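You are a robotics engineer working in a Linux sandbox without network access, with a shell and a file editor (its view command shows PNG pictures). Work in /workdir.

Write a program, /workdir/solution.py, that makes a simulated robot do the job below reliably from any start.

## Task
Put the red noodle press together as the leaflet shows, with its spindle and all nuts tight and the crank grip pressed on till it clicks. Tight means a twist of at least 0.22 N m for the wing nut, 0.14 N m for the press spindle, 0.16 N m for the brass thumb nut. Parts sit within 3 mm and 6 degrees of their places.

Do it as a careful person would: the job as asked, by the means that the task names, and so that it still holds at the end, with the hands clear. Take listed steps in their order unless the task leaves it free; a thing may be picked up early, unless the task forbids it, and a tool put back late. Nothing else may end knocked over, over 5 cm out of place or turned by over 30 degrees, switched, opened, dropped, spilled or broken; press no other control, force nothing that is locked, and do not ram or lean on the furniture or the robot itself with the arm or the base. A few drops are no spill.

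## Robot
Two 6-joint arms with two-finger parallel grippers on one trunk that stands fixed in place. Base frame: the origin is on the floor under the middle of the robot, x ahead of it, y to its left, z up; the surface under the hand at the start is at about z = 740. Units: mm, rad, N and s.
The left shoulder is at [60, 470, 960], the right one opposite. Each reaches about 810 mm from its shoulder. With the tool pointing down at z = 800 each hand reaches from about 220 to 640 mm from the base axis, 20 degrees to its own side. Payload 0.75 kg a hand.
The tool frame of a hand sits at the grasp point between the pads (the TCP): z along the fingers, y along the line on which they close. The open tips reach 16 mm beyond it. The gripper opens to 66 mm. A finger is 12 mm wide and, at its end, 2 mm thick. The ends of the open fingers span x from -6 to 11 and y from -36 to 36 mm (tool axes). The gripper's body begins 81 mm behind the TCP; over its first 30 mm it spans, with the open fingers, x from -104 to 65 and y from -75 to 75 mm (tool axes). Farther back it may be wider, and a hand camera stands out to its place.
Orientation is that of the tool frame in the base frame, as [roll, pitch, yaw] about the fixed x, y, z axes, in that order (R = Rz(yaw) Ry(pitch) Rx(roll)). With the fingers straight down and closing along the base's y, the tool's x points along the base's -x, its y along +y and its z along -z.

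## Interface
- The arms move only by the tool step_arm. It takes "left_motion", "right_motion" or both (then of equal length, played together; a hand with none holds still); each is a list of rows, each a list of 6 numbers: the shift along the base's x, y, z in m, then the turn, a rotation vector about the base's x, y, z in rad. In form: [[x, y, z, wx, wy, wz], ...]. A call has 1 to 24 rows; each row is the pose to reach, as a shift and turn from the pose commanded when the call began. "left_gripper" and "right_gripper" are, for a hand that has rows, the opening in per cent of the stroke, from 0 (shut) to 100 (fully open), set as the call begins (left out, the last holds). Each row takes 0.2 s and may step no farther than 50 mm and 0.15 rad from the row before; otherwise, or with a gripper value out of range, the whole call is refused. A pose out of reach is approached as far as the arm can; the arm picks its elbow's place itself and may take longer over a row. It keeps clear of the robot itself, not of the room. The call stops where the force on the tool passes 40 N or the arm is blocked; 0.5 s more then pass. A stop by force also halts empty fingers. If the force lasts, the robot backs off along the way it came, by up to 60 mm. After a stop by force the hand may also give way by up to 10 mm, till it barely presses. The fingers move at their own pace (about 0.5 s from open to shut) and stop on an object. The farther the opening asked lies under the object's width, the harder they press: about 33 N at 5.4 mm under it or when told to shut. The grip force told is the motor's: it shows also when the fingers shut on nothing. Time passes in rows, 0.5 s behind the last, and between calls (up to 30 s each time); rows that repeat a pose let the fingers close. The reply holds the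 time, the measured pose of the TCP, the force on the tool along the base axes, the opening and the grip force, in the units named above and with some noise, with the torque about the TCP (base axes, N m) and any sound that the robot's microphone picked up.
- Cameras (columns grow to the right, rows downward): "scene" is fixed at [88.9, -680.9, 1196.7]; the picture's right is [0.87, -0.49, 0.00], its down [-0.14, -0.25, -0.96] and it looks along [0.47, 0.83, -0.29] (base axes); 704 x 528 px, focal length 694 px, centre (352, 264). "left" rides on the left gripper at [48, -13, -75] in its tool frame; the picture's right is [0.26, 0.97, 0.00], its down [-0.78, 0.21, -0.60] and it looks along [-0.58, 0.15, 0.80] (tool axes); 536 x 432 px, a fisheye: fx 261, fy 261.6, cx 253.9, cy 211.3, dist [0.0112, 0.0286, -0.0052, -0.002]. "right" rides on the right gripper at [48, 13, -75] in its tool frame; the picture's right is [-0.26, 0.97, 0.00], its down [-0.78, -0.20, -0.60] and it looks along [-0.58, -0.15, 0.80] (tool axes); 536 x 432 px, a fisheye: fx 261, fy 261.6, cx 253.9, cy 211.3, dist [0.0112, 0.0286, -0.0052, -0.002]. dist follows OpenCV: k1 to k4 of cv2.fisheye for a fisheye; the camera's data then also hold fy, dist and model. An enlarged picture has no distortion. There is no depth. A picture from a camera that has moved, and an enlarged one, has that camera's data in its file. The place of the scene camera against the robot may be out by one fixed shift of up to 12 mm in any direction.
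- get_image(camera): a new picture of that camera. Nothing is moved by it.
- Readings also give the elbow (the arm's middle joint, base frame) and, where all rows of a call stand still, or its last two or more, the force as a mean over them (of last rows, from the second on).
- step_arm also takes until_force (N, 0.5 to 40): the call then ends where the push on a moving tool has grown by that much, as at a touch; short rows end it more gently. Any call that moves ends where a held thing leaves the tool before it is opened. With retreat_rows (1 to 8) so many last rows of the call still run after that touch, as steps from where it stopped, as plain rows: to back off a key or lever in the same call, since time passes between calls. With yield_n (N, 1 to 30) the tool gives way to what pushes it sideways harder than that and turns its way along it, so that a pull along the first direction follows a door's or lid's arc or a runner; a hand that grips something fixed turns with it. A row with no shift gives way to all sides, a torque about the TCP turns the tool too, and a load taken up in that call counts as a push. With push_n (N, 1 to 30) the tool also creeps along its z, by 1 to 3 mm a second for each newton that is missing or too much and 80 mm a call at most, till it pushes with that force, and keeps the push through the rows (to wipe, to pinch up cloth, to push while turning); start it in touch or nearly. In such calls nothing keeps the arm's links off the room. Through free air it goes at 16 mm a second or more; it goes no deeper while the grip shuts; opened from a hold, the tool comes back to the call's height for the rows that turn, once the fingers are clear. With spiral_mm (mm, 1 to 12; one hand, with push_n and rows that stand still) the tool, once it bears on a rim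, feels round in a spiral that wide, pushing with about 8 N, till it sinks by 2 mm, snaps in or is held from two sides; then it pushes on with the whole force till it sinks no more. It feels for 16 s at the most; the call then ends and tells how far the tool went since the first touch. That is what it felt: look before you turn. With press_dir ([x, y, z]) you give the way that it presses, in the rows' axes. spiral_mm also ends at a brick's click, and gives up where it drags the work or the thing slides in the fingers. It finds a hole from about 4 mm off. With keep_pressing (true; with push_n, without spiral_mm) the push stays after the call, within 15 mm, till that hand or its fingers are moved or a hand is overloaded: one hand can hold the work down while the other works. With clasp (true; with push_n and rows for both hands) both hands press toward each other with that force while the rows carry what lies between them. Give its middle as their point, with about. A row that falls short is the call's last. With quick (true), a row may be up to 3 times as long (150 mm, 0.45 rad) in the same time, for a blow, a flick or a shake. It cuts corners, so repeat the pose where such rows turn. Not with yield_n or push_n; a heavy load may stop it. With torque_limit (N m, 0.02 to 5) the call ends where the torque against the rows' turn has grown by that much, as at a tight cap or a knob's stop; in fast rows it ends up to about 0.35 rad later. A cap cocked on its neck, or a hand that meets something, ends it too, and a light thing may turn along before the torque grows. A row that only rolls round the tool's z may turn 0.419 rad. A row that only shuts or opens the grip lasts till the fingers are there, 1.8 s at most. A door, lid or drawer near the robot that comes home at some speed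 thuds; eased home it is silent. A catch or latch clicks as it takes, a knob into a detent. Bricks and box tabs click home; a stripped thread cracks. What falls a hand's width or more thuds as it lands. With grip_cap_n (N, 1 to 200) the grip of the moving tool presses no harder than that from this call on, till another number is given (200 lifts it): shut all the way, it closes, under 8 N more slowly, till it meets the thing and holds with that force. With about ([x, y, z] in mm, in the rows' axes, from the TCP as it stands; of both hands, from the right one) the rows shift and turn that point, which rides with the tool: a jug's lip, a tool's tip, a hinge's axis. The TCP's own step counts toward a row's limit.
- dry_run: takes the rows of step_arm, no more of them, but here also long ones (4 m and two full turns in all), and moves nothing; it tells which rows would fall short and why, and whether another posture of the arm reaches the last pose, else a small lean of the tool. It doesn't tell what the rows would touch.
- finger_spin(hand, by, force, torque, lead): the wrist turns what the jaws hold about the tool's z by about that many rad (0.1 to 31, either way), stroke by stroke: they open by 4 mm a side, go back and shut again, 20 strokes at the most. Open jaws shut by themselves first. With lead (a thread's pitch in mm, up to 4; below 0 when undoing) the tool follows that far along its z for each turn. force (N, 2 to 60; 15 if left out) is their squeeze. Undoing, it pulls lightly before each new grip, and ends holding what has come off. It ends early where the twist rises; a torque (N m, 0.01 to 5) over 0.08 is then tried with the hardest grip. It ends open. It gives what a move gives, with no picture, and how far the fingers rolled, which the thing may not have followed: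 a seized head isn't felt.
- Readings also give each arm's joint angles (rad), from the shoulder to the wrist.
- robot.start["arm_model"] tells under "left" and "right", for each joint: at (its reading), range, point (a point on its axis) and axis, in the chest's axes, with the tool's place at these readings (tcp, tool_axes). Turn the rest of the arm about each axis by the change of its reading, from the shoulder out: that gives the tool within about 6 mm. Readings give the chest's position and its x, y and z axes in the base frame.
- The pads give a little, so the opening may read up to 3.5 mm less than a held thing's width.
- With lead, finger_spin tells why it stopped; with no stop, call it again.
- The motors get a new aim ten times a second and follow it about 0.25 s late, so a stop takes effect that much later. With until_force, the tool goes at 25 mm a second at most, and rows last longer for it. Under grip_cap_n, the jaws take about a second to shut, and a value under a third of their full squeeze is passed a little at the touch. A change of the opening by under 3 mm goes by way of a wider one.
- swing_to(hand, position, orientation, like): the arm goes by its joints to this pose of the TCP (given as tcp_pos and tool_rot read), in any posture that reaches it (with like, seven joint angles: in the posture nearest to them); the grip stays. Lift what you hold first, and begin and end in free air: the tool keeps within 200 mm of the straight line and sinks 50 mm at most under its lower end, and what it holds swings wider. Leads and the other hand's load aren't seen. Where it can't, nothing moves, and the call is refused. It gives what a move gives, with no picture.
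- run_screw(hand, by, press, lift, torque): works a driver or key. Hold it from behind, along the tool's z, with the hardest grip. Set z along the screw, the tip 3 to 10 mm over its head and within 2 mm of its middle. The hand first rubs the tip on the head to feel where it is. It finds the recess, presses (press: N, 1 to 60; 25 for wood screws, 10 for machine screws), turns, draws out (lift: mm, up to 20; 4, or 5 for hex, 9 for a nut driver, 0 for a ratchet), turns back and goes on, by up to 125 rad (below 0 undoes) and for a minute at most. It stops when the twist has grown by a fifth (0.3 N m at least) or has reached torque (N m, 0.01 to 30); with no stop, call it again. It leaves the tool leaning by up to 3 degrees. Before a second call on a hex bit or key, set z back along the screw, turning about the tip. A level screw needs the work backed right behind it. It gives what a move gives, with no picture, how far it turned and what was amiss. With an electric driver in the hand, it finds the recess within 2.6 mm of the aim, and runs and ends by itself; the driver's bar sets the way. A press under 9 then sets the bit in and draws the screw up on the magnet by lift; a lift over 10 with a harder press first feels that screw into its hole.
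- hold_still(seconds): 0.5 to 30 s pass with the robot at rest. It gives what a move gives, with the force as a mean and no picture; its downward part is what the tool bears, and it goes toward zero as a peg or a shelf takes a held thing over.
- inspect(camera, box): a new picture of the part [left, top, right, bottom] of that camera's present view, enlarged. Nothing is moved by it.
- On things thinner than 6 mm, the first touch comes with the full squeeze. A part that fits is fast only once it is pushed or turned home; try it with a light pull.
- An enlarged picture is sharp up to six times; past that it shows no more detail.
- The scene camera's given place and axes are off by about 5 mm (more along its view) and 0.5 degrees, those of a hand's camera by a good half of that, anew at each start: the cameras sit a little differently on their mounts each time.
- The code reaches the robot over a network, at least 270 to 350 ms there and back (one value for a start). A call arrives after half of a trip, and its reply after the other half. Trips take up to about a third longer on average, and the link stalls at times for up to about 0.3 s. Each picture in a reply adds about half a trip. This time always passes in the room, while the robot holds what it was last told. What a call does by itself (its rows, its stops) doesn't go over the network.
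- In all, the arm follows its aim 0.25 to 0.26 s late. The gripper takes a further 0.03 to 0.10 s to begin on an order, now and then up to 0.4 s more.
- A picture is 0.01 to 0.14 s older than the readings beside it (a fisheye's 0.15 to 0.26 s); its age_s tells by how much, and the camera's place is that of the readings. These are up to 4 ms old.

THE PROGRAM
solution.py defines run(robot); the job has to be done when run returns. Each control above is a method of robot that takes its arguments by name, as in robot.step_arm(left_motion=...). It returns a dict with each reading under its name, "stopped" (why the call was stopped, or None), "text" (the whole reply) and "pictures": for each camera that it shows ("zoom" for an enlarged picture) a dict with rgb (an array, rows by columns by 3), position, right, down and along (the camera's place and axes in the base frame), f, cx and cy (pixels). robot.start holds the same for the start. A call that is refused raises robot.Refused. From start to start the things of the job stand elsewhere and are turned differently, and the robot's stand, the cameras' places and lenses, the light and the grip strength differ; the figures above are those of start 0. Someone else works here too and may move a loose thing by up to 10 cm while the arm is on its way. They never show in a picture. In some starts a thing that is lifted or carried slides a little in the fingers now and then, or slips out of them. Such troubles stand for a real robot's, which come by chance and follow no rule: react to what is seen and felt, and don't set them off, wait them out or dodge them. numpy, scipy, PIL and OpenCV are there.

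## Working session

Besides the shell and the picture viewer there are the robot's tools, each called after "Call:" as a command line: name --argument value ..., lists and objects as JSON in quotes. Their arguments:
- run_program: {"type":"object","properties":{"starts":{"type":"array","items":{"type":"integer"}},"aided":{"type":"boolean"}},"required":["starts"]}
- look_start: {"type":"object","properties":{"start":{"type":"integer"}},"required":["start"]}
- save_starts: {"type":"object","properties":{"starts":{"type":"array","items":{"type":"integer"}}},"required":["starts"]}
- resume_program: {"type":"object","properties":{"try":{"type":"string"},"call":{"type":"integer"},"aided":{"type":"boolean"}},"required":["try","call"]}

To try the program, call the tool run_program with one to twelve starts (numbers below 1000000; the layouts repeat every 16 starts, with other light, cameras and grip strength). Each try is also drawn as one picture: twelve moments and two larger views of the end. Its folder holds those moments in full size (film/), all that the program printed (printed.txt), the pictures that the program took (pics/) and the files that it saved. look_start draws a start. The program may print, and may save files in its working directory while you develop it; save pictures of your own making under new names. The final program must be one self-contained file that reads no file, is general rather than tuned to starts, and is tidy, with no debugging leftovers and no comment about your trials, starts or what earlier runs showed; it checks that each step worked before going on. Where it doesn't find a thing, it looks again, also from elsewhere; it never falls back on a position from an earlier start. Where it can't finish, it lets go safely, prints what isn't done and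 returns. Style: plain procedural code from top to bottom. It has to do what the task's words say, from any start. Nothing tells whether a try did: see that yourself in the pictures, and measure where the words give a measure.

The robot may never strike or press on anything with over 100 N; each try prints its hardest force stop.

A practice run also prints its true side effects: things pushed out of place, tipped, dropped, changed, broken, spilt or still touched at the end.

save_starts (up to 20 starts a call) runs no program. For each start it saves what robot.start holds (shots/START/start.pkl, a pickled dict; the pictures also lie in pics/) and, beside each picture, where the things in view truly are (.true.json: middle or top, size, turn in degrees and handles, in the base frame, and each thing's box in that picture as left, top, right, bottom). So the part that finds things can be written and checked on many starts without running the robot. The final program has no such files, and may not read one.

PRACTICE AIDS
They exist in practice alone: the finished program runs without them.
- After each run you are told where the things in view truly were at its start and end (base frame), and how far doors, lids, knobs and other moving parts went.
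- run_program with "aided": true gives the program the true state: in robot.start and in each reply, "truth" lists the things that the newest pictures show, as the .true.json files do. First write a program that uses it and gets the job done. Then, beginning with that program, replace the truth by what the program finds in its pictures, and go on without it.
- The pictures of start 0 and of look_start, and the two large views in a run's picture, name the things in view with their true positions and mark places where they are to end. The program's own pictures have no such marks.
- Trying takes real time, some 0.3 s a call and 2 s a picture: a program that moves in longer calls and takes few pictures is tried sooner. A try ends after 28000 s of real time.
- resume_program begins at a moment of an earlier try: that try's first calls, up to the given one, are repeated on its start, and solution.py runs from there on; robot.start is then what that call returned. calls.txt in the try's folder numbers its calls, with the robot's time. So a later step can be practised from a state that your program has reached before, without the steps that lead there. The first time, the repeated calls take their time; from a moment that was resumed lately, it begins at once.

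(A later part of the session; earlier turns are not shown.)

```bash
cd /workdir; cat src/b_shapes.py src/c_fit.py src/f_move.py
```

```text
# ---------------------------------------------------------------- shapes
# A shape holds its edges (points and tangents), its round flanks, whose outline depends
# on the view, convex solids that hide what lies behind them, and blocks to keep clear of
# (middle, half sizes and the radius by which they are widened sideways).

def shape(*pieces):
    return {key: [item for piece in pieces for item in piece.get(key, [])]
            for key in ("edges", "flanks", "solids", "blocks")}


def solid(corners):
    planes = ConvexHull(corners).equations
    return planes[np.unique(planes.round(4), axis=0, return_index=True)[1]]


def circle(radius, z, x=0.0, y=0.0, lobes=0.0):
    """A level circle; with lobes its radius swells by that share eight times round."""
    angle = np.linspace(0, 2 * np.pi, int(8 * radius) + 8, endpoint=False)
    ring = radius * (1 + lobes * np.cos(8 * angle)) * np.exp(1j * angle)
    step = (np.roll(ring, -1) - np.roll(ring, 1)) / 2
    return {"edges": [np.c_[x + ring.real, y + ring.imag, z + 0 * angle, step.real, step.imag, 0 * angle]]}


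def line(start, end):
    start, end = np.array(start, float), np.array(end, float)
    count = int(length(end - start) + 0.37) + 1
    share = (np.arange(count)[:, None] + 0.5) / count
    return {"edges": [np.c_[start + share * (end - start), np.tile((end - start) / count, (count, 1))]]}


def lathe(profile, x=0.0, y=0.0, rims=None):
    """A turned body from (radius, z) pairs; rims lists the pairs that show as edges."""
    pieces = [circle(*profile[i], x, y) for i in (range(len(profile)) if rims is None else rims)]
    ring = np.exp(2j * np.pi * np.arange(16) / 16)
    for (r0, z0), (r1, z1) in zip(profile, profile[1:]):
        if z1 > z0:
            corners = [(x + r * c.real, y + r * c.imag, z) for r, z in ((r0, z0), (r1, z1)) for c in ring]
            pieces.append({"flanks": [(x, y, r0, z0, r1, z1)], "solids": [solid(corners)],
                           "blocks": [(x, y, (z0 + z1) / 2, 0, 0, (z1 - z0) / 2, max(r0, r1))]})
    return shape(*pieces)


def prism(outline, z0, z1, pose=np.eye(4)):
    low, high = (carry(pose, [(x, y, z) for x, y in outline]) for z in (z0, z1))
    lines = [line(a, b) for ring in (low, high) for a, b in zip(ring, np.roll(ring, 1, 0))]
    lines += [line(a, b) for a, b in zip(low, high)]
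    corners = np.r_[low, high]
    block = np.r_[(corners.max(0) + corners.min(0)) / 2, np.ptp(corners, axis=0) / 2, 0]
    return shape({"solids": [solid(corners)], "blocks": [block]}, *lines)


def hoop(inner, outer, z0, z1):
    """A flat ring, open in the middle."""
    turns = np.exp(2j * np.pi * np.arange(17) / 16)
    sectors = [solid([(r * c.real, r * c.imag, z) for r in (inner + 0.6, outer) for c in pair for z in (z0, z1)])
               for pair in zip(turns, turns[1:])]
    return shape({**lathe([(outer, z0), (outer, z1)]), "solids": sectors}, circle(inner, z0), circle(inner, z1))


def box(x0, x1, y0, y1, z0, z1):
    return prism([(x0, y0), (x1, y0), (x1, y1), (x0, y1)], z0, z1)


# ---------------------------------------------------------------- fitting shapes to pictures

def prepare(picture):
    """Add the camera's pose and the colour gradients to a picture."""
    view = dict(picture)
    view["pose"] = np.eye(4)
    view["pose"][:3, :3] = Rotation.from_matrix(np.c_[view["right"], view["down"], view["along"]]).as_matrix()
    view["pose"][:3, 3] = view["position"]
    view["tone"] = cv2.GaussianBlur(view["rgb"].astype(np.float32) + 25, (0, 0), 0.9)
    return view


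def project(view, points):
    x, y, z = np.moveaxis(carry(inverse(view["pose"]), points), -1, 0)
    if view.get("model") == "fisheye":
        radius = np.hypot(x, y) + 1e-9
        angle = np.arctan2(radius, z)
        scale = angle * np.polyval(np.r_[view["dist"][::-1], 1], np.minimum(angle, 1.5) ** 2) / radius
    else:
        scale = 1 / np.maximum(z, 1e-3)
    return np.stack([view["cx"] - 0.5 + view["f"] * x * scale,
                     view["cy"] - 0.5 + view.get("fy", view["f"]) * y * scale], -1)


def hidden(eye, points, bodies):
    """Which points lie behind any of the bodies (shape, pose), seen from the eye."""
    result = np.zeros(len(points), bool)
    for body, pose in bodies:
        local, source = carry(inverse(pose), points), carry(inverse(pose), eye)
        for planes in body["solids"]:
            near = local @ planes[:, :3].T + planes[:, 3] + 0.15
            far = source @ planes[:, :3].T + planes[:, 3] + 0.15
            crossing = near / np.where(near == far, 1e-9, near - far)
            enter = np.where(near > 0, np.where(far < 0, crossing, 2), 0).max(1)
            leave = np.where((near <= 0) & (far > 0), crossing, 1).min(1)
            result |= enter < leave
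    return result


def outline(body, eye):
    """Edge points and tangents of a shape for an eye given in its own frame."""
    edges = list(body["edges"])
    for x, y, r0, z0, r1, z1 in body["flanks"]:
        towards = complex(eye[0] - x, eye[1] - y)
        cos = (r0 + (r1 - r0) / (z1 - z0) * (eye[2] - z0)) / (abs(towards) + 1e-9)
        if abs(cos) < 1:
            for side in (1, -1):
                out = np.exp(1j * (np.angle(towards) + side * np.arccos(cos)))
                edges += line((x + r0 * out.real, y + r0 * out.imag, z0),
                              (x + r1 * out.real, y + r1 * out.imag, z1))["edges"]
    edges = np.concatenate(edges)
    return edges[:, :3], edges[:, 3:]


def visible_edges(view, bodies, others=(), count=500):
    """About count evenly spread points on the visible edges of the bodies, with their tangents."""
    eye = view["pose"][:3, 3]
    found = []
    for body, pose in bodies:
        points, tangents = outline(body, carry(inverse(pose), eye))
        found.append(np.c_[carry(pose, points), tangents @ pose[:3, :3].T])
    points, tangents = np.hsplit(np.concatenate(found), 2)
    pixels = project(view, points)
    inside = np.all((pixels > 4) & (pixels < np.array(view["tone"].shape[1::-1]) - 5), axis=1)
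    travel = np.cumsum(length(project(view, points + tangents) - pixels) * inside)
    spacing = max(travel[-1] / (2 * count), 2.0)
    chosen = np.flatnonzero(np.diff(travel // spacing, prepend=0) > 0)
    chosen = chosen[~hidden(eye, points[chosen], list(bodies) + list(others))]
    return points[chosen], tangents[chosen]


def image_normals(view, points, tangents):
    pixels = project(view, points)
    along = project(view, points + 0.1 * tangents) - pixels
    along /= length(along)[:, None] + 1e-12
    return pixels, along[:, ::-1] * (1, -1)


def edge_peaks(view, pixels, normals, reach):
    """Offsets and strengths of the colour steps along each normal."""
    steps = np.arange(-reach - 2, reach + 3)
    profile = 0
    for aside in (-2, 0, 2):
        spots = pixels[:, None] + steps[:, None] * normals[:, None] + aside * (normals[:, None, ::-1] * (1, -1))
        profile = profile + cv2.remap(view["tone"], spots.astype(np.float32), None, cv2.INTER_LINEAR,
                                      borderMode=cv2.BORDER_REPLICATE)
    change = (profile[:, 2:] - profile[:, :-2]) / 2
    slope = length(change)
    before, here, after = slope[:, :-2], slope[:, 1:-1], slope[:, 2:]
    contrast = length(change[:, 1:-1] / profile[:, 2:-2])
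    peak = (here >= before) & (here > after) & (contrast > 0.012)
    offsets = steps[2:-2] + 0.5 * (before - after) / np.where(peak, before - 2 * here + after, 1)
    return offsets, peak * contrast / (contrast + 0.04)


def fit(view, bodies, pivot, freedom, others=(), reaches=(10, 5, 3), start=None):
    """Move the bodies together till their edges lie on those of the picture.

    Each row of freedom is one standard deviation of a possible (shift, turn) about the pivot.
    Returns the motion, the share of edge points that found an edge, and the covariance of
    the shift and turn.
    """
    amounts = np.zeros(len(freedom)) if start is None else np.array(start, float)
    share, information = 0.0, np.eye(len(freedom))

    def motion_of(values):
        return about(pivot, *np.split(values @ freedom, 2))

    for reach in reaches:
        motion = motion_of(amounts)
        points, tangents = visible_edges(view, [(body, motion @ pose) for body, pose in bodies], others)
        if len(points) < 12:
            return motion, 0.0, freedom.T @ freedom
        pixels, normals = image_normals(view, points, tangents)
        offsets, strength = edge_peaks(view, pixels, normals, reach)
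        points = carry(inverse(motion), points)
        slopes = np.stack([((project(view, carry(motion_of(amounts + 1e-3 * unit), points)) - pixels) * normals).sum(1)
                           for unit in np.eye(len(freedom))], 1) * 1e3
        rows, change = np.arange(len(points)), np.zeros(len(freedom))
        for width in np.geomspace(0.6 * reach, max(0.25 * reach, 0.9), 6):
            gaps = offsets - (slopes @ change)[:, None]
            liking = strength * np.exp(-0.5 * (gaps / width) ** 2)
            best = liking.argmax(1)
            weights = liking[rows, best] / (3 * width) ** 2
            information = slopes.T @ (slopes * weights[:, None]) + np.eye(len(freedom))
            change = np.linalg.solve(information, slopes.T @ (weights * offsets[rows, best]) - amounts)
        amounts += change
        share = (strength * np.exp(-0.5 * ((offsets - (slopes @ change)[:, None]) / 1.2) ** 2)).max(1).mean()
    return motion_of(amounts), share, freedom.T @ np.linalg.inv(information) @ freedom


def edge_field(view, shrink):
    """How strongly each pixel of the shrunk picture is an edge, for 12 directions of the normal."""
    key = ("field", shrink)
    if key not in view:
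        tone = cv2.resize(np.log(view["tone"]), None, fx=1 / shrink, fy=1 / shrink, interpolation=cv2.INTER_AREA)
        gx, gy = (cv2.Sobel(tone, cv2.CV_32F, *order, scale=1 / 8) for order in ((1, 0), (0, 1)))
        xx, yy, xy = (gx * gx).sum(2), (gy * gy).sum(2), (gx * gy).sum(2)
        power = np.sqrt(xx + yy)
        power = power / (power + 0.04) / (xx + yy + 1e-9)
        angles = np.arange(12, dtype=np.float32) * np.float32(np.pi / 6)
        view[key] = np.stack([power * ((xx - yy) * np.cos(a) + 2 * xy * np.sin(a)) for a in angles])
    return view[key]


def edge_scores(view, pixels, normals, shrink):
    """Mean agreement of the picture's edges with sets of pixels (..., point, 2) and their normals."""
    field = edge_field(view, shrink)
    bins = np.rint(np.arctan2(normals[..., 1], normals[..., 0]) * 12 / np.pi).astype(int) % 12
    column, row = np.moveaxis(((pixels + 0.5) / shrink).astype(int), -1, 0)
    inside = (column >= 0) & (column < field.shape[2]) & (row >= 0) & (row < field.shape[1])
    return (field[bins, row * inside, column * inside] * inside).mean(-1)


def locate(view, bodies, pivot, freedom, others=(), tries=3):
    """Like fit, but first searches the whole range that the freedom allows."""
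    points, tangents = visible_edges(view, bodies, others, count=160)
    if len(points) < 12:
        return np.eye(4), 0.0, freedom.T @ freedom
    pixels, normals = image_normals(view, points, tangents)
    flow = np.stack([project(view, carry(about(pivot, *np.split(1e-3 * row, 2)), points)) - pixels
                     for row in freedom]) * 1e3
    modes, spread, _ = np.linalg.svd((flow * normals).sum(2) / np.sqrt(len(points)), full_matrices=False)
    for shrink in (2, 3, 4, 6, 8, 12):
        halves = np.floor(2.5 * spread / (0.8 * shrink)).astype(int)
        if np.prod(2 * halves + 1.0) < 25000:
            break
    grid = np.stack(np.meshgrid(*[np.arange(-n, n + 1) * 0.8 * shrink / (s + 1e-9)
                                  for n, s in zip(halves, spread)]), -1).reshape(-1, len(spread))
    grid = grid[length(grid) < 3.2]
    moved = pixels + np.tensordot(grid @ modes.T, flow, 1)
    scores = edge_scores(view, moved, normals, shrink) - 0.004 * length(grid) ** 2
    results = []
    for _ in range(tries):
        best = scores.argmax()
        if np.isinf(scores[best]):
            break
        results.append(fit(view, bodies, pivot, freedom, others, (2 * shrink + 2, shrink + 2, 3), modes @ grid[best]))
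        scores[length((grid - grid[best]) * spread) < 2 * shrink] = -np.inf
    return max(results, key=lambda result: result[1])


# ---------------------------------------------------------------- moving
# An arm's true joints are its readings plus fixed offsets, which are found from pictures.
# Its soft motors are aimed past the goal by their sag and, in the way they turn, their friction.

FRICTION = np.array([0.0048, 0.0105, 0.0115, 0.004, 0.005, 0.008])
SOFTNESS = np.array([0, 0.033, 0.035, 0.12, 0.07, 0.27]) / 1000


class Setback(Exception):
    """A step didn't work out; the text tells what was seen or felt."""


def sag(arm, joints):
    frames = links(arm, joints)
    weight = frames[-1][..., :3, :] @ (-12, 0, -125, 1)
    return SOFTNESS * np.stack([(np.cross(weight - pose[..., :3, 3], -UP) * pose[..., :3, axis]).sum(-1)
                                for pose, axis in zip(frames, JOINT_AXES)], -1)


def take_readings(job, reply):
    for hand, arm in job["arms"].items():
        read = np.array(reply[hand + "_joint angles"])[[0, 1, 3, 4, 5, 6]] * arm["signs"]
        pose = frame(reply[hand + "_tcp_pos"], Rotation.from_euler("xyz", reply[hand + "_tool_rot"]).as_rotvec())
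        finer = joints_for(arm, pose)
        arm["read"] = finer if abs(finer - read).max() < 0.02 else read
        arm["opening"] = reply[hand + "_gripper_width"]
        arm["force"], arm["moment"] = np.array(reply[hand + "_force"]), np.array(reply[hand + "_moment"])
    return reply


def joints_now(arm):
    return arm["read"] + arm["offsets"]


def tool_now(arm):
    return tool_at(arm, joints_now(arm))


def forget_aim(arm):
    """After a stop the motors' aim is no longer known; take it that they rest where they are."""
    arm["aim"], arm["drag"], arm["drift"] = arm["read"] - sag(arm, arm["read"]), np.zeros(6), np.zeros(6)


def drive(job, arm, path, opening=None, wait=0, since=None, **options):
    """Run through the true joints of the path, a row each, after wait rows for the fingers to move.

    In touch with something the arm lags behind, so since gives the goal of the move before.
    """
    path = np.reshape(path, (-1, 6))
    aims, before = [arm["aim"]] * wait, joints_now(arm) if since is None else since
    for joints in path:
        arm["drag"] = np.clip(arm["drag"] + (joints - before) / 0.0012, -1, 1)
        aims.append(joints - arm["offsets"] - sag(arm, joints) + FRICTION * arm["drag"] - arm["drift"])
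        before = joints
    if opening is not None:
        options[arm["hand"] + "_gripper"] = float(np.clip(100 * opening / STROKE, 0, 100))
    rows, most = [], 2.9 if options.get("quick") else 0.97
    for start, end in zip([arm["aim"]] + aims, aims):
        a, b = tool_at(arm, start), tool_at(arm, end)
        count = int(max(length((b - a)[:3, 3]) / 48, length(rotation_vector(b @ inverse(a))) / 0.147) / most) + 1
        rows += [start + (end - start) * (k + 1) / count for k in range(count)]
    while rows:
        origin, batch, rows = tool_at(arm, arm["aim"]), rows[:24], rows[24:]
        motion = [np.r_[(pose - origin)[:3, 3] / 1000, rotation_vector(pose @ inverse(origin))].tolist()
                  for pose in tool_at(arm, np.array(batch))]
        reply = take_readings(job, job["robot"].step_arm(**{arm["hand"] + "_motion": motion}, **options))
        arm["aim"] = batch[-1]
        if reply["stopped"]:
            forget_aim(arm)
            break
    return reply


def go(job, arm, path, opening=None, **options):
    """Drive a path on which nothing should stop the hand."""
    reply = drive(job, arm, path, opening, **options)
    if reply["stopped"]:
        raise Setback("the %s hand was stopped: %s" % (arm["hand"], reply["stopped"]))


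def straight(arm, start, end, step=12.0):
    """The joints along the straight way between two poses of the tool, the start left out."""
    shift, turn = (end - start)[:3, 3], rotation_vector(end @ inverse(start))
    count = int(max(length(shift), 250 * length(turn)) / step) + 1
    return joints_for(arm, np.array([about(start[:3, 3], shift * k / count, turn * k / count) @ start
                                     for k in range(1, count + 1)]))


def sweep(arm, start, end, step):
    """Evenly spaced joints from start to end, so that the tool goes about step mm between them."""
    poses = tool_at(arm, np.linspace(start, end, 9))
    travel = max(max(length((b - a)[:3, 3]), 310 * length(rotation_vector(b @ inverse(a))))
                 for a, b in zip(poses, poses[1:]))
    count = int(max(8 * travel, 150 * abs(end - start).max()) / step) + 1
    return np.linspace(start, end, count + 1)[1:]


def glide(job, arm, pose, step=12.0, **options):
    go(job, arm, straight(arm, tool_now(arm), pose, step), **options)


def settle(job, arm, pose, within, point=(0, 0, 8), tries=5):
    """Go to the pose in free air and nudge till the given point of the tool is that near; returns its miss."""
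    goal = joints_for(arm, pose)
    for _ in range(tries):
        before = joints_now(arm)
        glide(job, arm, pose, 8.0)
        miss = length(carry(tool_now(arm), point) - carry(pose, point))
        if miss < within:
            break
        arm["drift"] += np.clip(joints_now(arm) - goal, -0.02, 0.02) * np.where(abs(goal - before) > 0.001, 0.6, 0.3)
    return miss


def route(job, arm, goal, opening):
    """Waypoints in joints from here to the goal that keep clear of everything known."""
    bodies, start = bodies_of(job), joints_now(arm)
    stops = [start, goal]
    for end in (start, goal):
        pose = tool_at(arm, end)
        inward = (arm["shoulder"] - pose[:3, 3]) * (1, 1, 0)
        for shift in (40 * UP, 100 * UP - 30 * pose[:3, 2], 30 * UP - 90 * pose[:3, 2], (-110, 0, 30), (-170, 0, 90),
                      160 * UP + 0.1 * inward, 280 * UP + 0.25 * inward, 60 * UP + 0.25 * inward):
            stops.append(joints_for(arm, shifted(pose, shift)))
    stops += [joints_for(arm, shifted(heading(0, 0.3), (x, y, 1080))) for x in (220, 330)
              for y in (0.2 * arm["shoulder"][1], 0.7 * arm["shoulder"][1])]
    stops = np.array(stops[:2] + [joints for joints in stops[2:] if in_range(joints)])
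    room = np.minimum(clearance(job, arm, stops, opening, bodies, arm["load"]), 22)
    usable = [0, 1] + [index for index in range(2, len(stops)) if room[index] > 10]
    stops, room = stops[usable], room[usable]
    costs = length((stops[:, None] - stops) * (500, 450, 350, 120, 200, 100)) + 60
    checked = set()
    while True:
        way, previous = dijkstra(np.where(np.isinf(costs), 0, costs), indices=0, return_predecessors=True)
        if np.isinf(way[1]):
            raise Setback("there is no clear way for the hand")
        chain = [1]
        while chain[0]:
            chain.insert(0, previous[chain[0]])
        legs = [leg for leg in zip(chain, chain[1:]) if leg not in checked]
        if not legs:
            return stops[chain]
        for a, b in legs:
            path = sweep(arm, stops[a], stops[b], 12)
            gone = 12 * np.arange(1, len(path) + 1)
            wanted = np.minimum(np.minimum(room[a] - 2 + 0.12 * gone, room[b] - 2 + 0.12 * (gone[-1] - gone)), 18)
            if np.any(clearance(job, arm, path, opening, bodies, arm["load"]) < wanted):
                costs[a, b] = np.inf
            checked.add((a, b))


def travel(job, arm, pose, opening=None):
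    """Take the tool to the pose by a clear way, with the other arm out of it."""
    if length((pose - rest_pose(arm))[:3, 3]) > 1:
        park(job, other_arm(job, arm))
    stops = route(job, arm, joints_for(arm, pose), max(arm["opening"], opening or 0))
    path = [sweep(arm, a, b, 24 if arm["load"] else 38) for a, b in zip(stops, stops[1:])]
    arm["drift"] *= 0.5
    go(job, arm, np.concatenate(path), opening)


def park(job, arm):
    if length((tool_now(arm) - rest_pose(arm))[:3, 3]) > 40:
        travel(job, arm, rest_pose(arm))


def start_job(robot):
    job = {"robot": robot, "arms": {}, "things": {}, "sightings": [], "fitted": [], "headroom": 180}
    for hand in HANDS:
        job["arms"][hand] = {
            "hand": hand, "signs": np.array([-1, 1, 1, -1, 1, -1]) if hand == "left" else np.ones(6),
            "shoulder": np.add(robot.start["arm_model"][hand]["point"][1], robot.start["chest position"]).round(),
            "offsets": np.zeros(6), "mount": np.eye(4), "finger sightings": [], "load": None}
    take_readings(job, robot.start)
    for hand, arm in job["arms"].items():
        arm["lens"] = inverse(tool_at(arm, arm["read"])) @ prepare(robot.start["pictures"][hand])["pose"]
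        arm["optics"] = {key: value for key, value in robot.start["pictures"][hand].items() if key != "rgb"}
        forget_aim(arm)
    return job
```

```bash
cd /workdir; cat src/g_look.py src/h_survey.py
```

```text
# ---------------------------------------------------------------- looking

def camera_now(arm):
    return {**arm["optics"], "pose": tool_now(arm) @ arm["mount"] @ arm["lens"]}


def place_view(arm, view):
    """Give a hand camera's view its true pose, as far as the arm is calibrated by now."""
    tool = tool_at(arm, view["read"] + arm["offsets"]) @ arm["mount"]
    view["pose"] = tool @ inverse(tool_at(arm, view["read"])) @ view["told"]
    view["fingers"] = [(fingers(view["opening"]), tool_at(arm, view["read"] + arm["offsets"]))]
    return view


def photograph(job, arm, points=None, border=12):
    """A view from the hand's camera, enlarged to the given points if these lie close enough together."""
    if points is not None:
        pixels = np.clip(project(camera_now(arm), points), 0, (536, 432))
        middle, half = (pixels.max(0) + pixels.min(0)) / 2, np.maximum(np.ptp(pixels, axis=0) / 2 + border, 40)
    if points is None or half.max() > 175:
        picture = job["robot"].get_image(camera=arm["hand"])["pictures"][arm["hand"]]
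    else:
        window = np.clip(np.r_[middle - half, middle + half], 0, (536, 432, 536, 432))
        picture = job["robot"].inspect(camera=arm["hand"], box=[int(v) for v in window])["pictures"]["zoom"]
    view = prepare(picture)
    view.update(hand=arm["hand"], read=arm["read"], opening=arm["opening"], told=view["pose"])
    return place_view(arm, view)


def ball_points(middle, radius):
    return middle + radius * np.r_[np.eye(3), -np.eye(3)]


def viewpoint(job, arm, target, distance, elevation, swing=0.0, roll=0.0):
    """The pose of the tool that comes nearest to seeing the target from the wished side, above the fingertips."""
    radial = np.arctan2(*(target - arm["shoulder"])[1::-1])
    changes = np.stack(np.meshgrid(np.arange(-4, 5) * 0.15, np.arange(-4, 4) * 0.1, np.arange(4) * 0.15), -1).reshape(-1, 3)
    turns = heading(radial + swing + changes[:, 0], np.pi / 2 - elevation - changes[:, 1] - 0.3) @ turning(2, roll)
    sight = turns[:, :3, :3] @ (-np.sin(0.3), 0, np.cos(0.3))
    poses = shifted(turns, target - sight * distance * (1 + changes[:, 2:]) - turns[:, :3, :3] @ arm["lens"][:3, 3])
    joints = joints_for(arm, poses)
    costs = np.where(in_range(joints), (changes ** 2) @ (1, 2, 2) + 0.3 * strain(joints), np.inf)
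    for index in np.argsort(costs)[:80]:
        if (np.isfinite(costs[index]) and poses[index, 2, 3] > TABLE + job["headroom"]
                and clearance(job, arm, joints[index], STROKE, bodies_of(job), arm["load"]) > 30):
            return poses[index]
    return None


def view_from(job, arm, target, distance, elevation, swing=0.0, roll=0.0, spread=0.5):
    """Go to such a viewpoint and take in what lies within the spread (rad) of the target."""
    pose = viewpoint(job, arm, target, distance, elevation, swing, roll)
    if pose is None:
        return None
    travel(job, arm, pose, None if arm["load"] else STROKE)
    return photograph(job, arm, ball_points(target, spread * length(target - camera_now(arm)["pose"][:3, 3])), 0)


def calibrate(job):
    """Find the stand's place, the joints' offsets and the cameras' seats that best explain all sightings."""
    stand = job["things"]["stand"]
    spreads = np.r_[15, 15, 0.1, np.tile([0.03] * 3 + [0.08] * 3 + [3] * 3 + [0.005] * 3, 2)]
    start = job.setdefault("calibration", np.zeros(27))
    guess = job.setdefault("stand guess", stand)

    def apply(values):
        values = values * spreads
        job["things"]["stand"] = upright(*(guess[:2, 3] + values[:2]), TABLE, yaw_of(guess) + values[2])
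        for arm, own in zip(job["arms"].values(), values[3:].reshape(2, 12)):
            arm["offsets"], arm["mount"] = own[:6], about(arm["lens"][:3, 3], own[6:9], own[9:])

    def misfit(values):
        apply(values)
        gaps = [values]
        for arm in job["arms"].values():
            for seen, weights in arm["finger sightings"]:
                gap = arm["mount"] @ seen
                gaps.append(weights @ np.r_[carry(gap, TIP) - TIP, rotation_vector(gap)])
        for hand, read, seen, weights in job["sightings"]:
            arm = job["arms"][hand]
            gap = tool_at(arm, read + arm["offsets"]) @ arm["mount"] @ seen @ inverse(job["things"]["stand"])
            pivot = tool_at(arm, read)[:3, 3]
            gaps.append(weights @ np.r_[carry(gap, pivot) - pivot, rotation_vector(gap)])
        return np.concatenate(gaps)

    job["calibration"] = least_squares(misfit, start, loss="soft_l1", f_scale=2, ftol=1e-4).x
    apply(job["calibration"])


def weights_for(covariance, slack):
    return np.linalg.inv(np.linalg.cholesky(covariance + np.diag(np.repeat(slack, 3)) ** 2))


def sight_fingers(job, arm):
    """Find the fingertips in the hand's own camera, which tells how that sits on the hand."""
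    view = photograph(job, arm, carry(tool_now(arm), finger_corners(arm["opening"], 16).reshape(-1, 3)), 45)
    view["pose"] = inverse(tool_at(arm, view["read"])) @ view["told"]
    motion, share, spread = locate(view, [(fingertips(arm["opening"]), np.eye(4))], TIP, np.diag([3] * 3 + [0.005] * 3))
    if share > 0.65:
        arm["finger sightings"].append((motion, weights_for(spread, (0.3, 0.01))))
        calibrate(job)


def sight_stand(job, arm, view):
    """Find the stand in a hand camera's view and let that improve the calibration."""
    known = sum(sighting[0] == arm["hand"] for sighting in job["sightings"])
    doubt = (1.0, 0.4, 0.25)[min(known, 2)]
    pivot, stand = tool_at(arm, view["read"])[:3, 3], job["things"]["stand"]
    for scale in (doubt, 1.3):
        motion, share, spread = locate(view, [(SHAPES["stand"], stand)], pivot,
                                       scale * np.diag([12, 12, 9, 0.06, 0.06, 0.06]), view["fingers"], 8)
        if share > 0.52:
            tool = tool_at(arm, view["read"] + arm["offsets"]) @ arm["mount"]
            job["sightings"].append((arm["hand"], view["read"], inverse(tool) @ motion @ stand,
                                     weights_for(spread, (0.4, 0.002))))
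            calibrate(job)
            return True
    return False


# ---------------------------------------------------------------- finding things on the table

def table_grid(x0, x1, y0, y1, step):
    return np.stack(np.meshgrid(np.arange(x0, x1, step), np.arange(y0, y1, step), TABLE), -1).reshape(-1, 3)


def in_sight(view, points, screens):
    pixels = project(view, points)
    seen = np.all((pixels > 10) & (pixels < np.array(view["tone"].shape[1::-1]) - 10), axis=1)
    seen[seen] = ~hidden(view["pose"][:3, 3], points[seen], view.get("fingers", []) + screens)
    return seen


def middle_of(body):
    blocks = np.array(body["blocks"])
    return UP * ((blocks[:, 2] - blocks[:, 5]).min() + (blocks[:, 2] + blocks[:, 5]).max()) / 2


def table_scores(view, body, spots, turn, screens):
    """How well the body, so turned and moved to each of the spots, agrees with the view; NaN where unseen."""
    scores = np.full(len(spots), np.nan)
    cells = np.unique(spots[:, :2] // 120 @ (1, 100), return_inverse=True)[1]
    seen = in_sight(view, spots + carry(turn, middle_of(body)), screens)
    for cell in np.unique(cells[seen]):
        chosen = seen & (cells == cell)
        centre = spots[chosen].mean(0)
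        points, tangents = visible_edges(view, [(body, shifted(turn, centre))], count=45)
        if len(points) > 10:
            pixels = project(view, points + (spots[chosen] - centre)[:, None])
            shrink = int(np.clip(3.0 * view["f"] / length(centre - view["pose"][:3, 3]), 2, 8))
            scores[chosen] = edge_scores(view, pixels, image_normals(view, points, tangents)[1], shrink)
    return scores


def find_stand(job):
    """Find the stand roughly from the scene camera."""
    view = prepare(job["robot"].start["pictures"]["scene"])
    spots = table_grid(300, 760, -400, 450, 5.0)
    trials = []
    for yaw in np.arange(-30, 31, 6) * DEG:
        scores = np.nan_to_num(table_scores(view, SHAPES["stand"], spots, turning(2, yaw), []))
        trials.append((scores.max(), upright(*spots[scores.argmax()], yaw)))
    results = []
    for _, pose in sorted(trials, key=lambda trial: -trial[0])[:4]:
        motion, share, _ = locate(view, [(SHAPES["stand"], pose)], pose[:3, 3], np.diag([6, 6, 6, 0.01, 0.01, 0.05]))
        results.append((share, motion @ pose))
    share, pose = max(results, key=lambda result: result[0])
    job["things"]["stand"] = upright(*pose[:2, 3], TABLE, yaw_of(pose))
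    return share


def likely_spots(views, kind, spots, screens, count):
    """The spots where the views agree best with the thing's core."""
    best = np.zeros(len(spots))
    for yaw in np.arange(0, 90, 18) * DEG if kind == "block" else [0]:
        scores = np.array([table_scores(view, CORES[kind], spots, turning(2, yaw), screens) for view in views])
        best = np.maximum(best, np.nansum(scores, 0) / (np.isfinite(scores).sum(0) + 0.7))
    found = []
    while len(found) < count and best.max() > 0.17:
        found.append(spots[best.argmax()])
        best[length(spots - found[-1]) < 20] = 0
    return found


def best_yaw(views, body, pose, period, others=()):
    """The pose turned about its own axis so that the body agrees best with the views."""
    size = length(np.concatenate(body["edges"])[:, :2]).max()
    poses = pose @ turning(2, np.arange(0, period, min(5 / size, period / 6)))
    scores = np.zeros(len(poses))
    for view in views:
        shrink = int(np.clip(2.0 * view["f"] / length(pose[:3, 3] - view["pose"][:3, 3]), 2, 10))
        for index, trial in enumerate(poses):
            points, tangents = visible_edges(view, [(body, trial)], list(others) + view.get("fingers", []), 150)
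            if len(points) > 10:
                scores[index] += edge_scores(view, *image_normals(view, points, tangents), shrink)
    return poses[scores.argmax()]


def tint(view, body, pose, screens):
    """The thing's brightness and colour against the table round it, as logarithms."""
    reach = length(np.concatenate(body["edges"])[:, :2]).max() + 2 * middle_of(body)[2] + 10
    spots = table_grid(-reach, reach, -reach, reach, reach / 25) + pose[:3, 3] * (1, 1, 0)
    spots = spots[in_sight(view, spots, screens)]
    covered = hidden(view["pose"][:3, 3], spots, [(body, pose)])
    if not 3 < covered.sum() < len(spots):
        return np.zeros(3)
    column, row = project(view, spots).round().astype(int).T
    red, green, blue = np.log(view["tone"][row, column]).T
    colours = np.c_[green, red - green, blue - green]
    return np.median(colours[covered], 0) - np.median(colours[~covered], 0)


def pin_side(views, pose):
    """The wheel's pose, turned by quarters so that its pin lies where the views show it."""
    poses = pose @ turning(2, np.arange(4) * np.pi / 2)
    shares = [sum(fit(view, [(PIN, trial)], trial[:3, 3], np.diag([0.7] * 3 + [0] * 3)[:3],
                      view.get("fingers", []), (4, 3))[1] for view in views) for trial in poses]
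    return poses[np.argmax(shares)]


def examine(views, kind, spot, screens):
    """Fit the whole thing at the spot in the nearest views; returns how well its edges and colour fit, and its pose."""
    body, pose = SHAPES[kind], frame(spot)
    marks = np.concatenate(CORES[kind]["edges"])[::12, :3] + spot
    worth = [in_sight(view, marks, screens).mean() ** 3 * view["f"] / length(spot - view["pose"][:3, 3])
             for view in views]
    chosen = [views[index] for index in np.argsort(worth)[::-1][:3] if worth[index] > 0.3 * max(worth)]
    if not chosen:
        return 0.0, pose
    if kind in PERIODS:
        pose = best_yaw(chosen[:2], body, pose, PERIODS[kind] / (4 if kind == "wheel" else 1), screens)
    freedom = np.diag([2.5, 2.5, 1.5, 0, 0, 0.08])[[0, 1, 2, 5]]
    shares, tints, places = [], [], []
    for view in chosen:
        motion, share, _ = fit(view, [(body, pose)], spot, freedom, screens + view.get("fingers", []), (9, 5, 3))
        shares.append(share)
        tints.append(tint(view, body, motion @ pose, screens))
        places.append(np.r_[carry(motion, spot)[:2], TABLE, yaw_of(pose) + yaw_of(motion)])
    pose = upright(*np.average(places, 0, np.array(shares) ** 4 + 1e-9))
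    stain = length((np.mean(tints, 0) - TINTS[kind]) * (0.3, 1, 1)) if kind in TINTS else 0
    return ((np.mean(shares) + max(shares)) / 2 - max(stain - 0.13, 0),
            pin_side(chosen, pose) if kind == "wheel" else pose)


def search(job, names, views, spots):
    """Look for these things, all of one kind, among the free spots; those found are entered in the job."""
    kind = kind_of(names[0])
    screens = [(SHAPES[kind_of(name)], job["things"][name]) for name in ["stand"] + job["fitted"]]
    spots = spots[distance_to(bodies_of(job), spots + 4 * UP) > 7]
    found = [examine(views, kind, spot, screens) for spot in likely_spots(views, kind, spots, screens, 4 + 3 * len(names))]
    names = list(names)
    for quality, pose in sorted(found, key=lambda result: -result[0]):
        if names and quality > 0.45 and distance_to(bodies_of(job), pose[None, :3, 3] + 4 * UP)[0] > 5:
            job["things"][names.pop(0)] = pose
    if kind == "block" and "block" in job["things"] and "spindle" not in job["fitted"]:
        job["things"]["spindle"] = shifted(job["things"]["block"], 4 * UP)


def work_area(job):
    x, y = job["things"]["stand"][:2, 3]
    return table_grid(x - 310, x + 170, y - 430, y + 290, 4.0)


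def missing(job, kind):
    names = [name for name in PARTS + ("block",) if kind_of(name) == kind]
    held = [arm["load"][0] for arm in job["arms"].values() if arm["load"]]
    return [name for name in names if name not in job["things"] and name not in held]


def look_over(job, arm, elevation=1.2, swing=0.0):
    """Views of this arm's side of the table."""
    side = np.sign(arm["shoulder"][1])
    targets = carry(job["things"]["stand"], ((50, side * 165 - 20, 0), (-150, side * 200 - 20, 0), (-130, side * 50, 0)))
    views = [view_from(job, arm, target, 400, elevation, side * swing) for target in targets]
    return [view for view in views if view]


def look_behind(job, arm, elevation=0.95):
    side = np.sign(arm["shoulder"][1])
    view = view_from(job, arm, carry(job["things"]["stand"], (105, 0, 0)), 300, elevation, -side * 0.7, spread=0.42)
    return [view] if view else []


def survey(job):
    """Calibrate both arms against the stand and find the parts and what stands near them."""
    if find_stand(job) < 0.5:
        raise Setback("the stand isn't in the scene camera's view")
    views = []
    for arm in job["arms"].values():
        side = np.sign(arm["shoulder"][1])
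        for distance, elevation, swing, roll in ((420, 0.8, 0, 0), (330, 0.55, 0.6, 0.3), (330, 0.7, -0.6, -0.3),
                                                 (340, 1.0, 0.2, -0.3), (380, 0.6, -0.2, 0.3)):
            if sum(sighting[0] == arm["hand"] for sighting in job["sightings"]) < 3:
                view = view_from(job, arm, carry(job["things"]["stand"], (0, 0, 90)), distance, elevation,
                                 side * swing, side * roll, 0.45)
                views += [view] if view and sight_stand(job, arm, view) else []
        views += look_over(job, arm)
        sight_fingers(job, arm)
    views = [place_view(job["arms"][view["hand"]], view) for view in views]
    for kind in SEARCH_ORDER:
        search(job, missing(job, kind), views, work_area(job))
    search(job, ["tub %d" % number for number in range(6)], views, work_area(job))
    if all(name in job["things"] for name in PARTS):
        job["headroom"] = 40
    else:
        search_again(job)


def search_again(job):
    """Look for whatever is missing from other sides."""
    for elevation, swing in ((1.05, 0.6), (1.0, -0.5), (0.8, 0.2)):
        for arm in job["arms"].values():
            if any(missing(job, kind) for kind in SEARCH_ORDER):
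                views = look_behind(job, arm, elevation - 0.1) + look_over(job, arm, elevation, swing)
                for kind in SEARCH_ORDER:
                    if missing(job, kind):
                        search(job, missing(job, kind), views, work_area(job))
```

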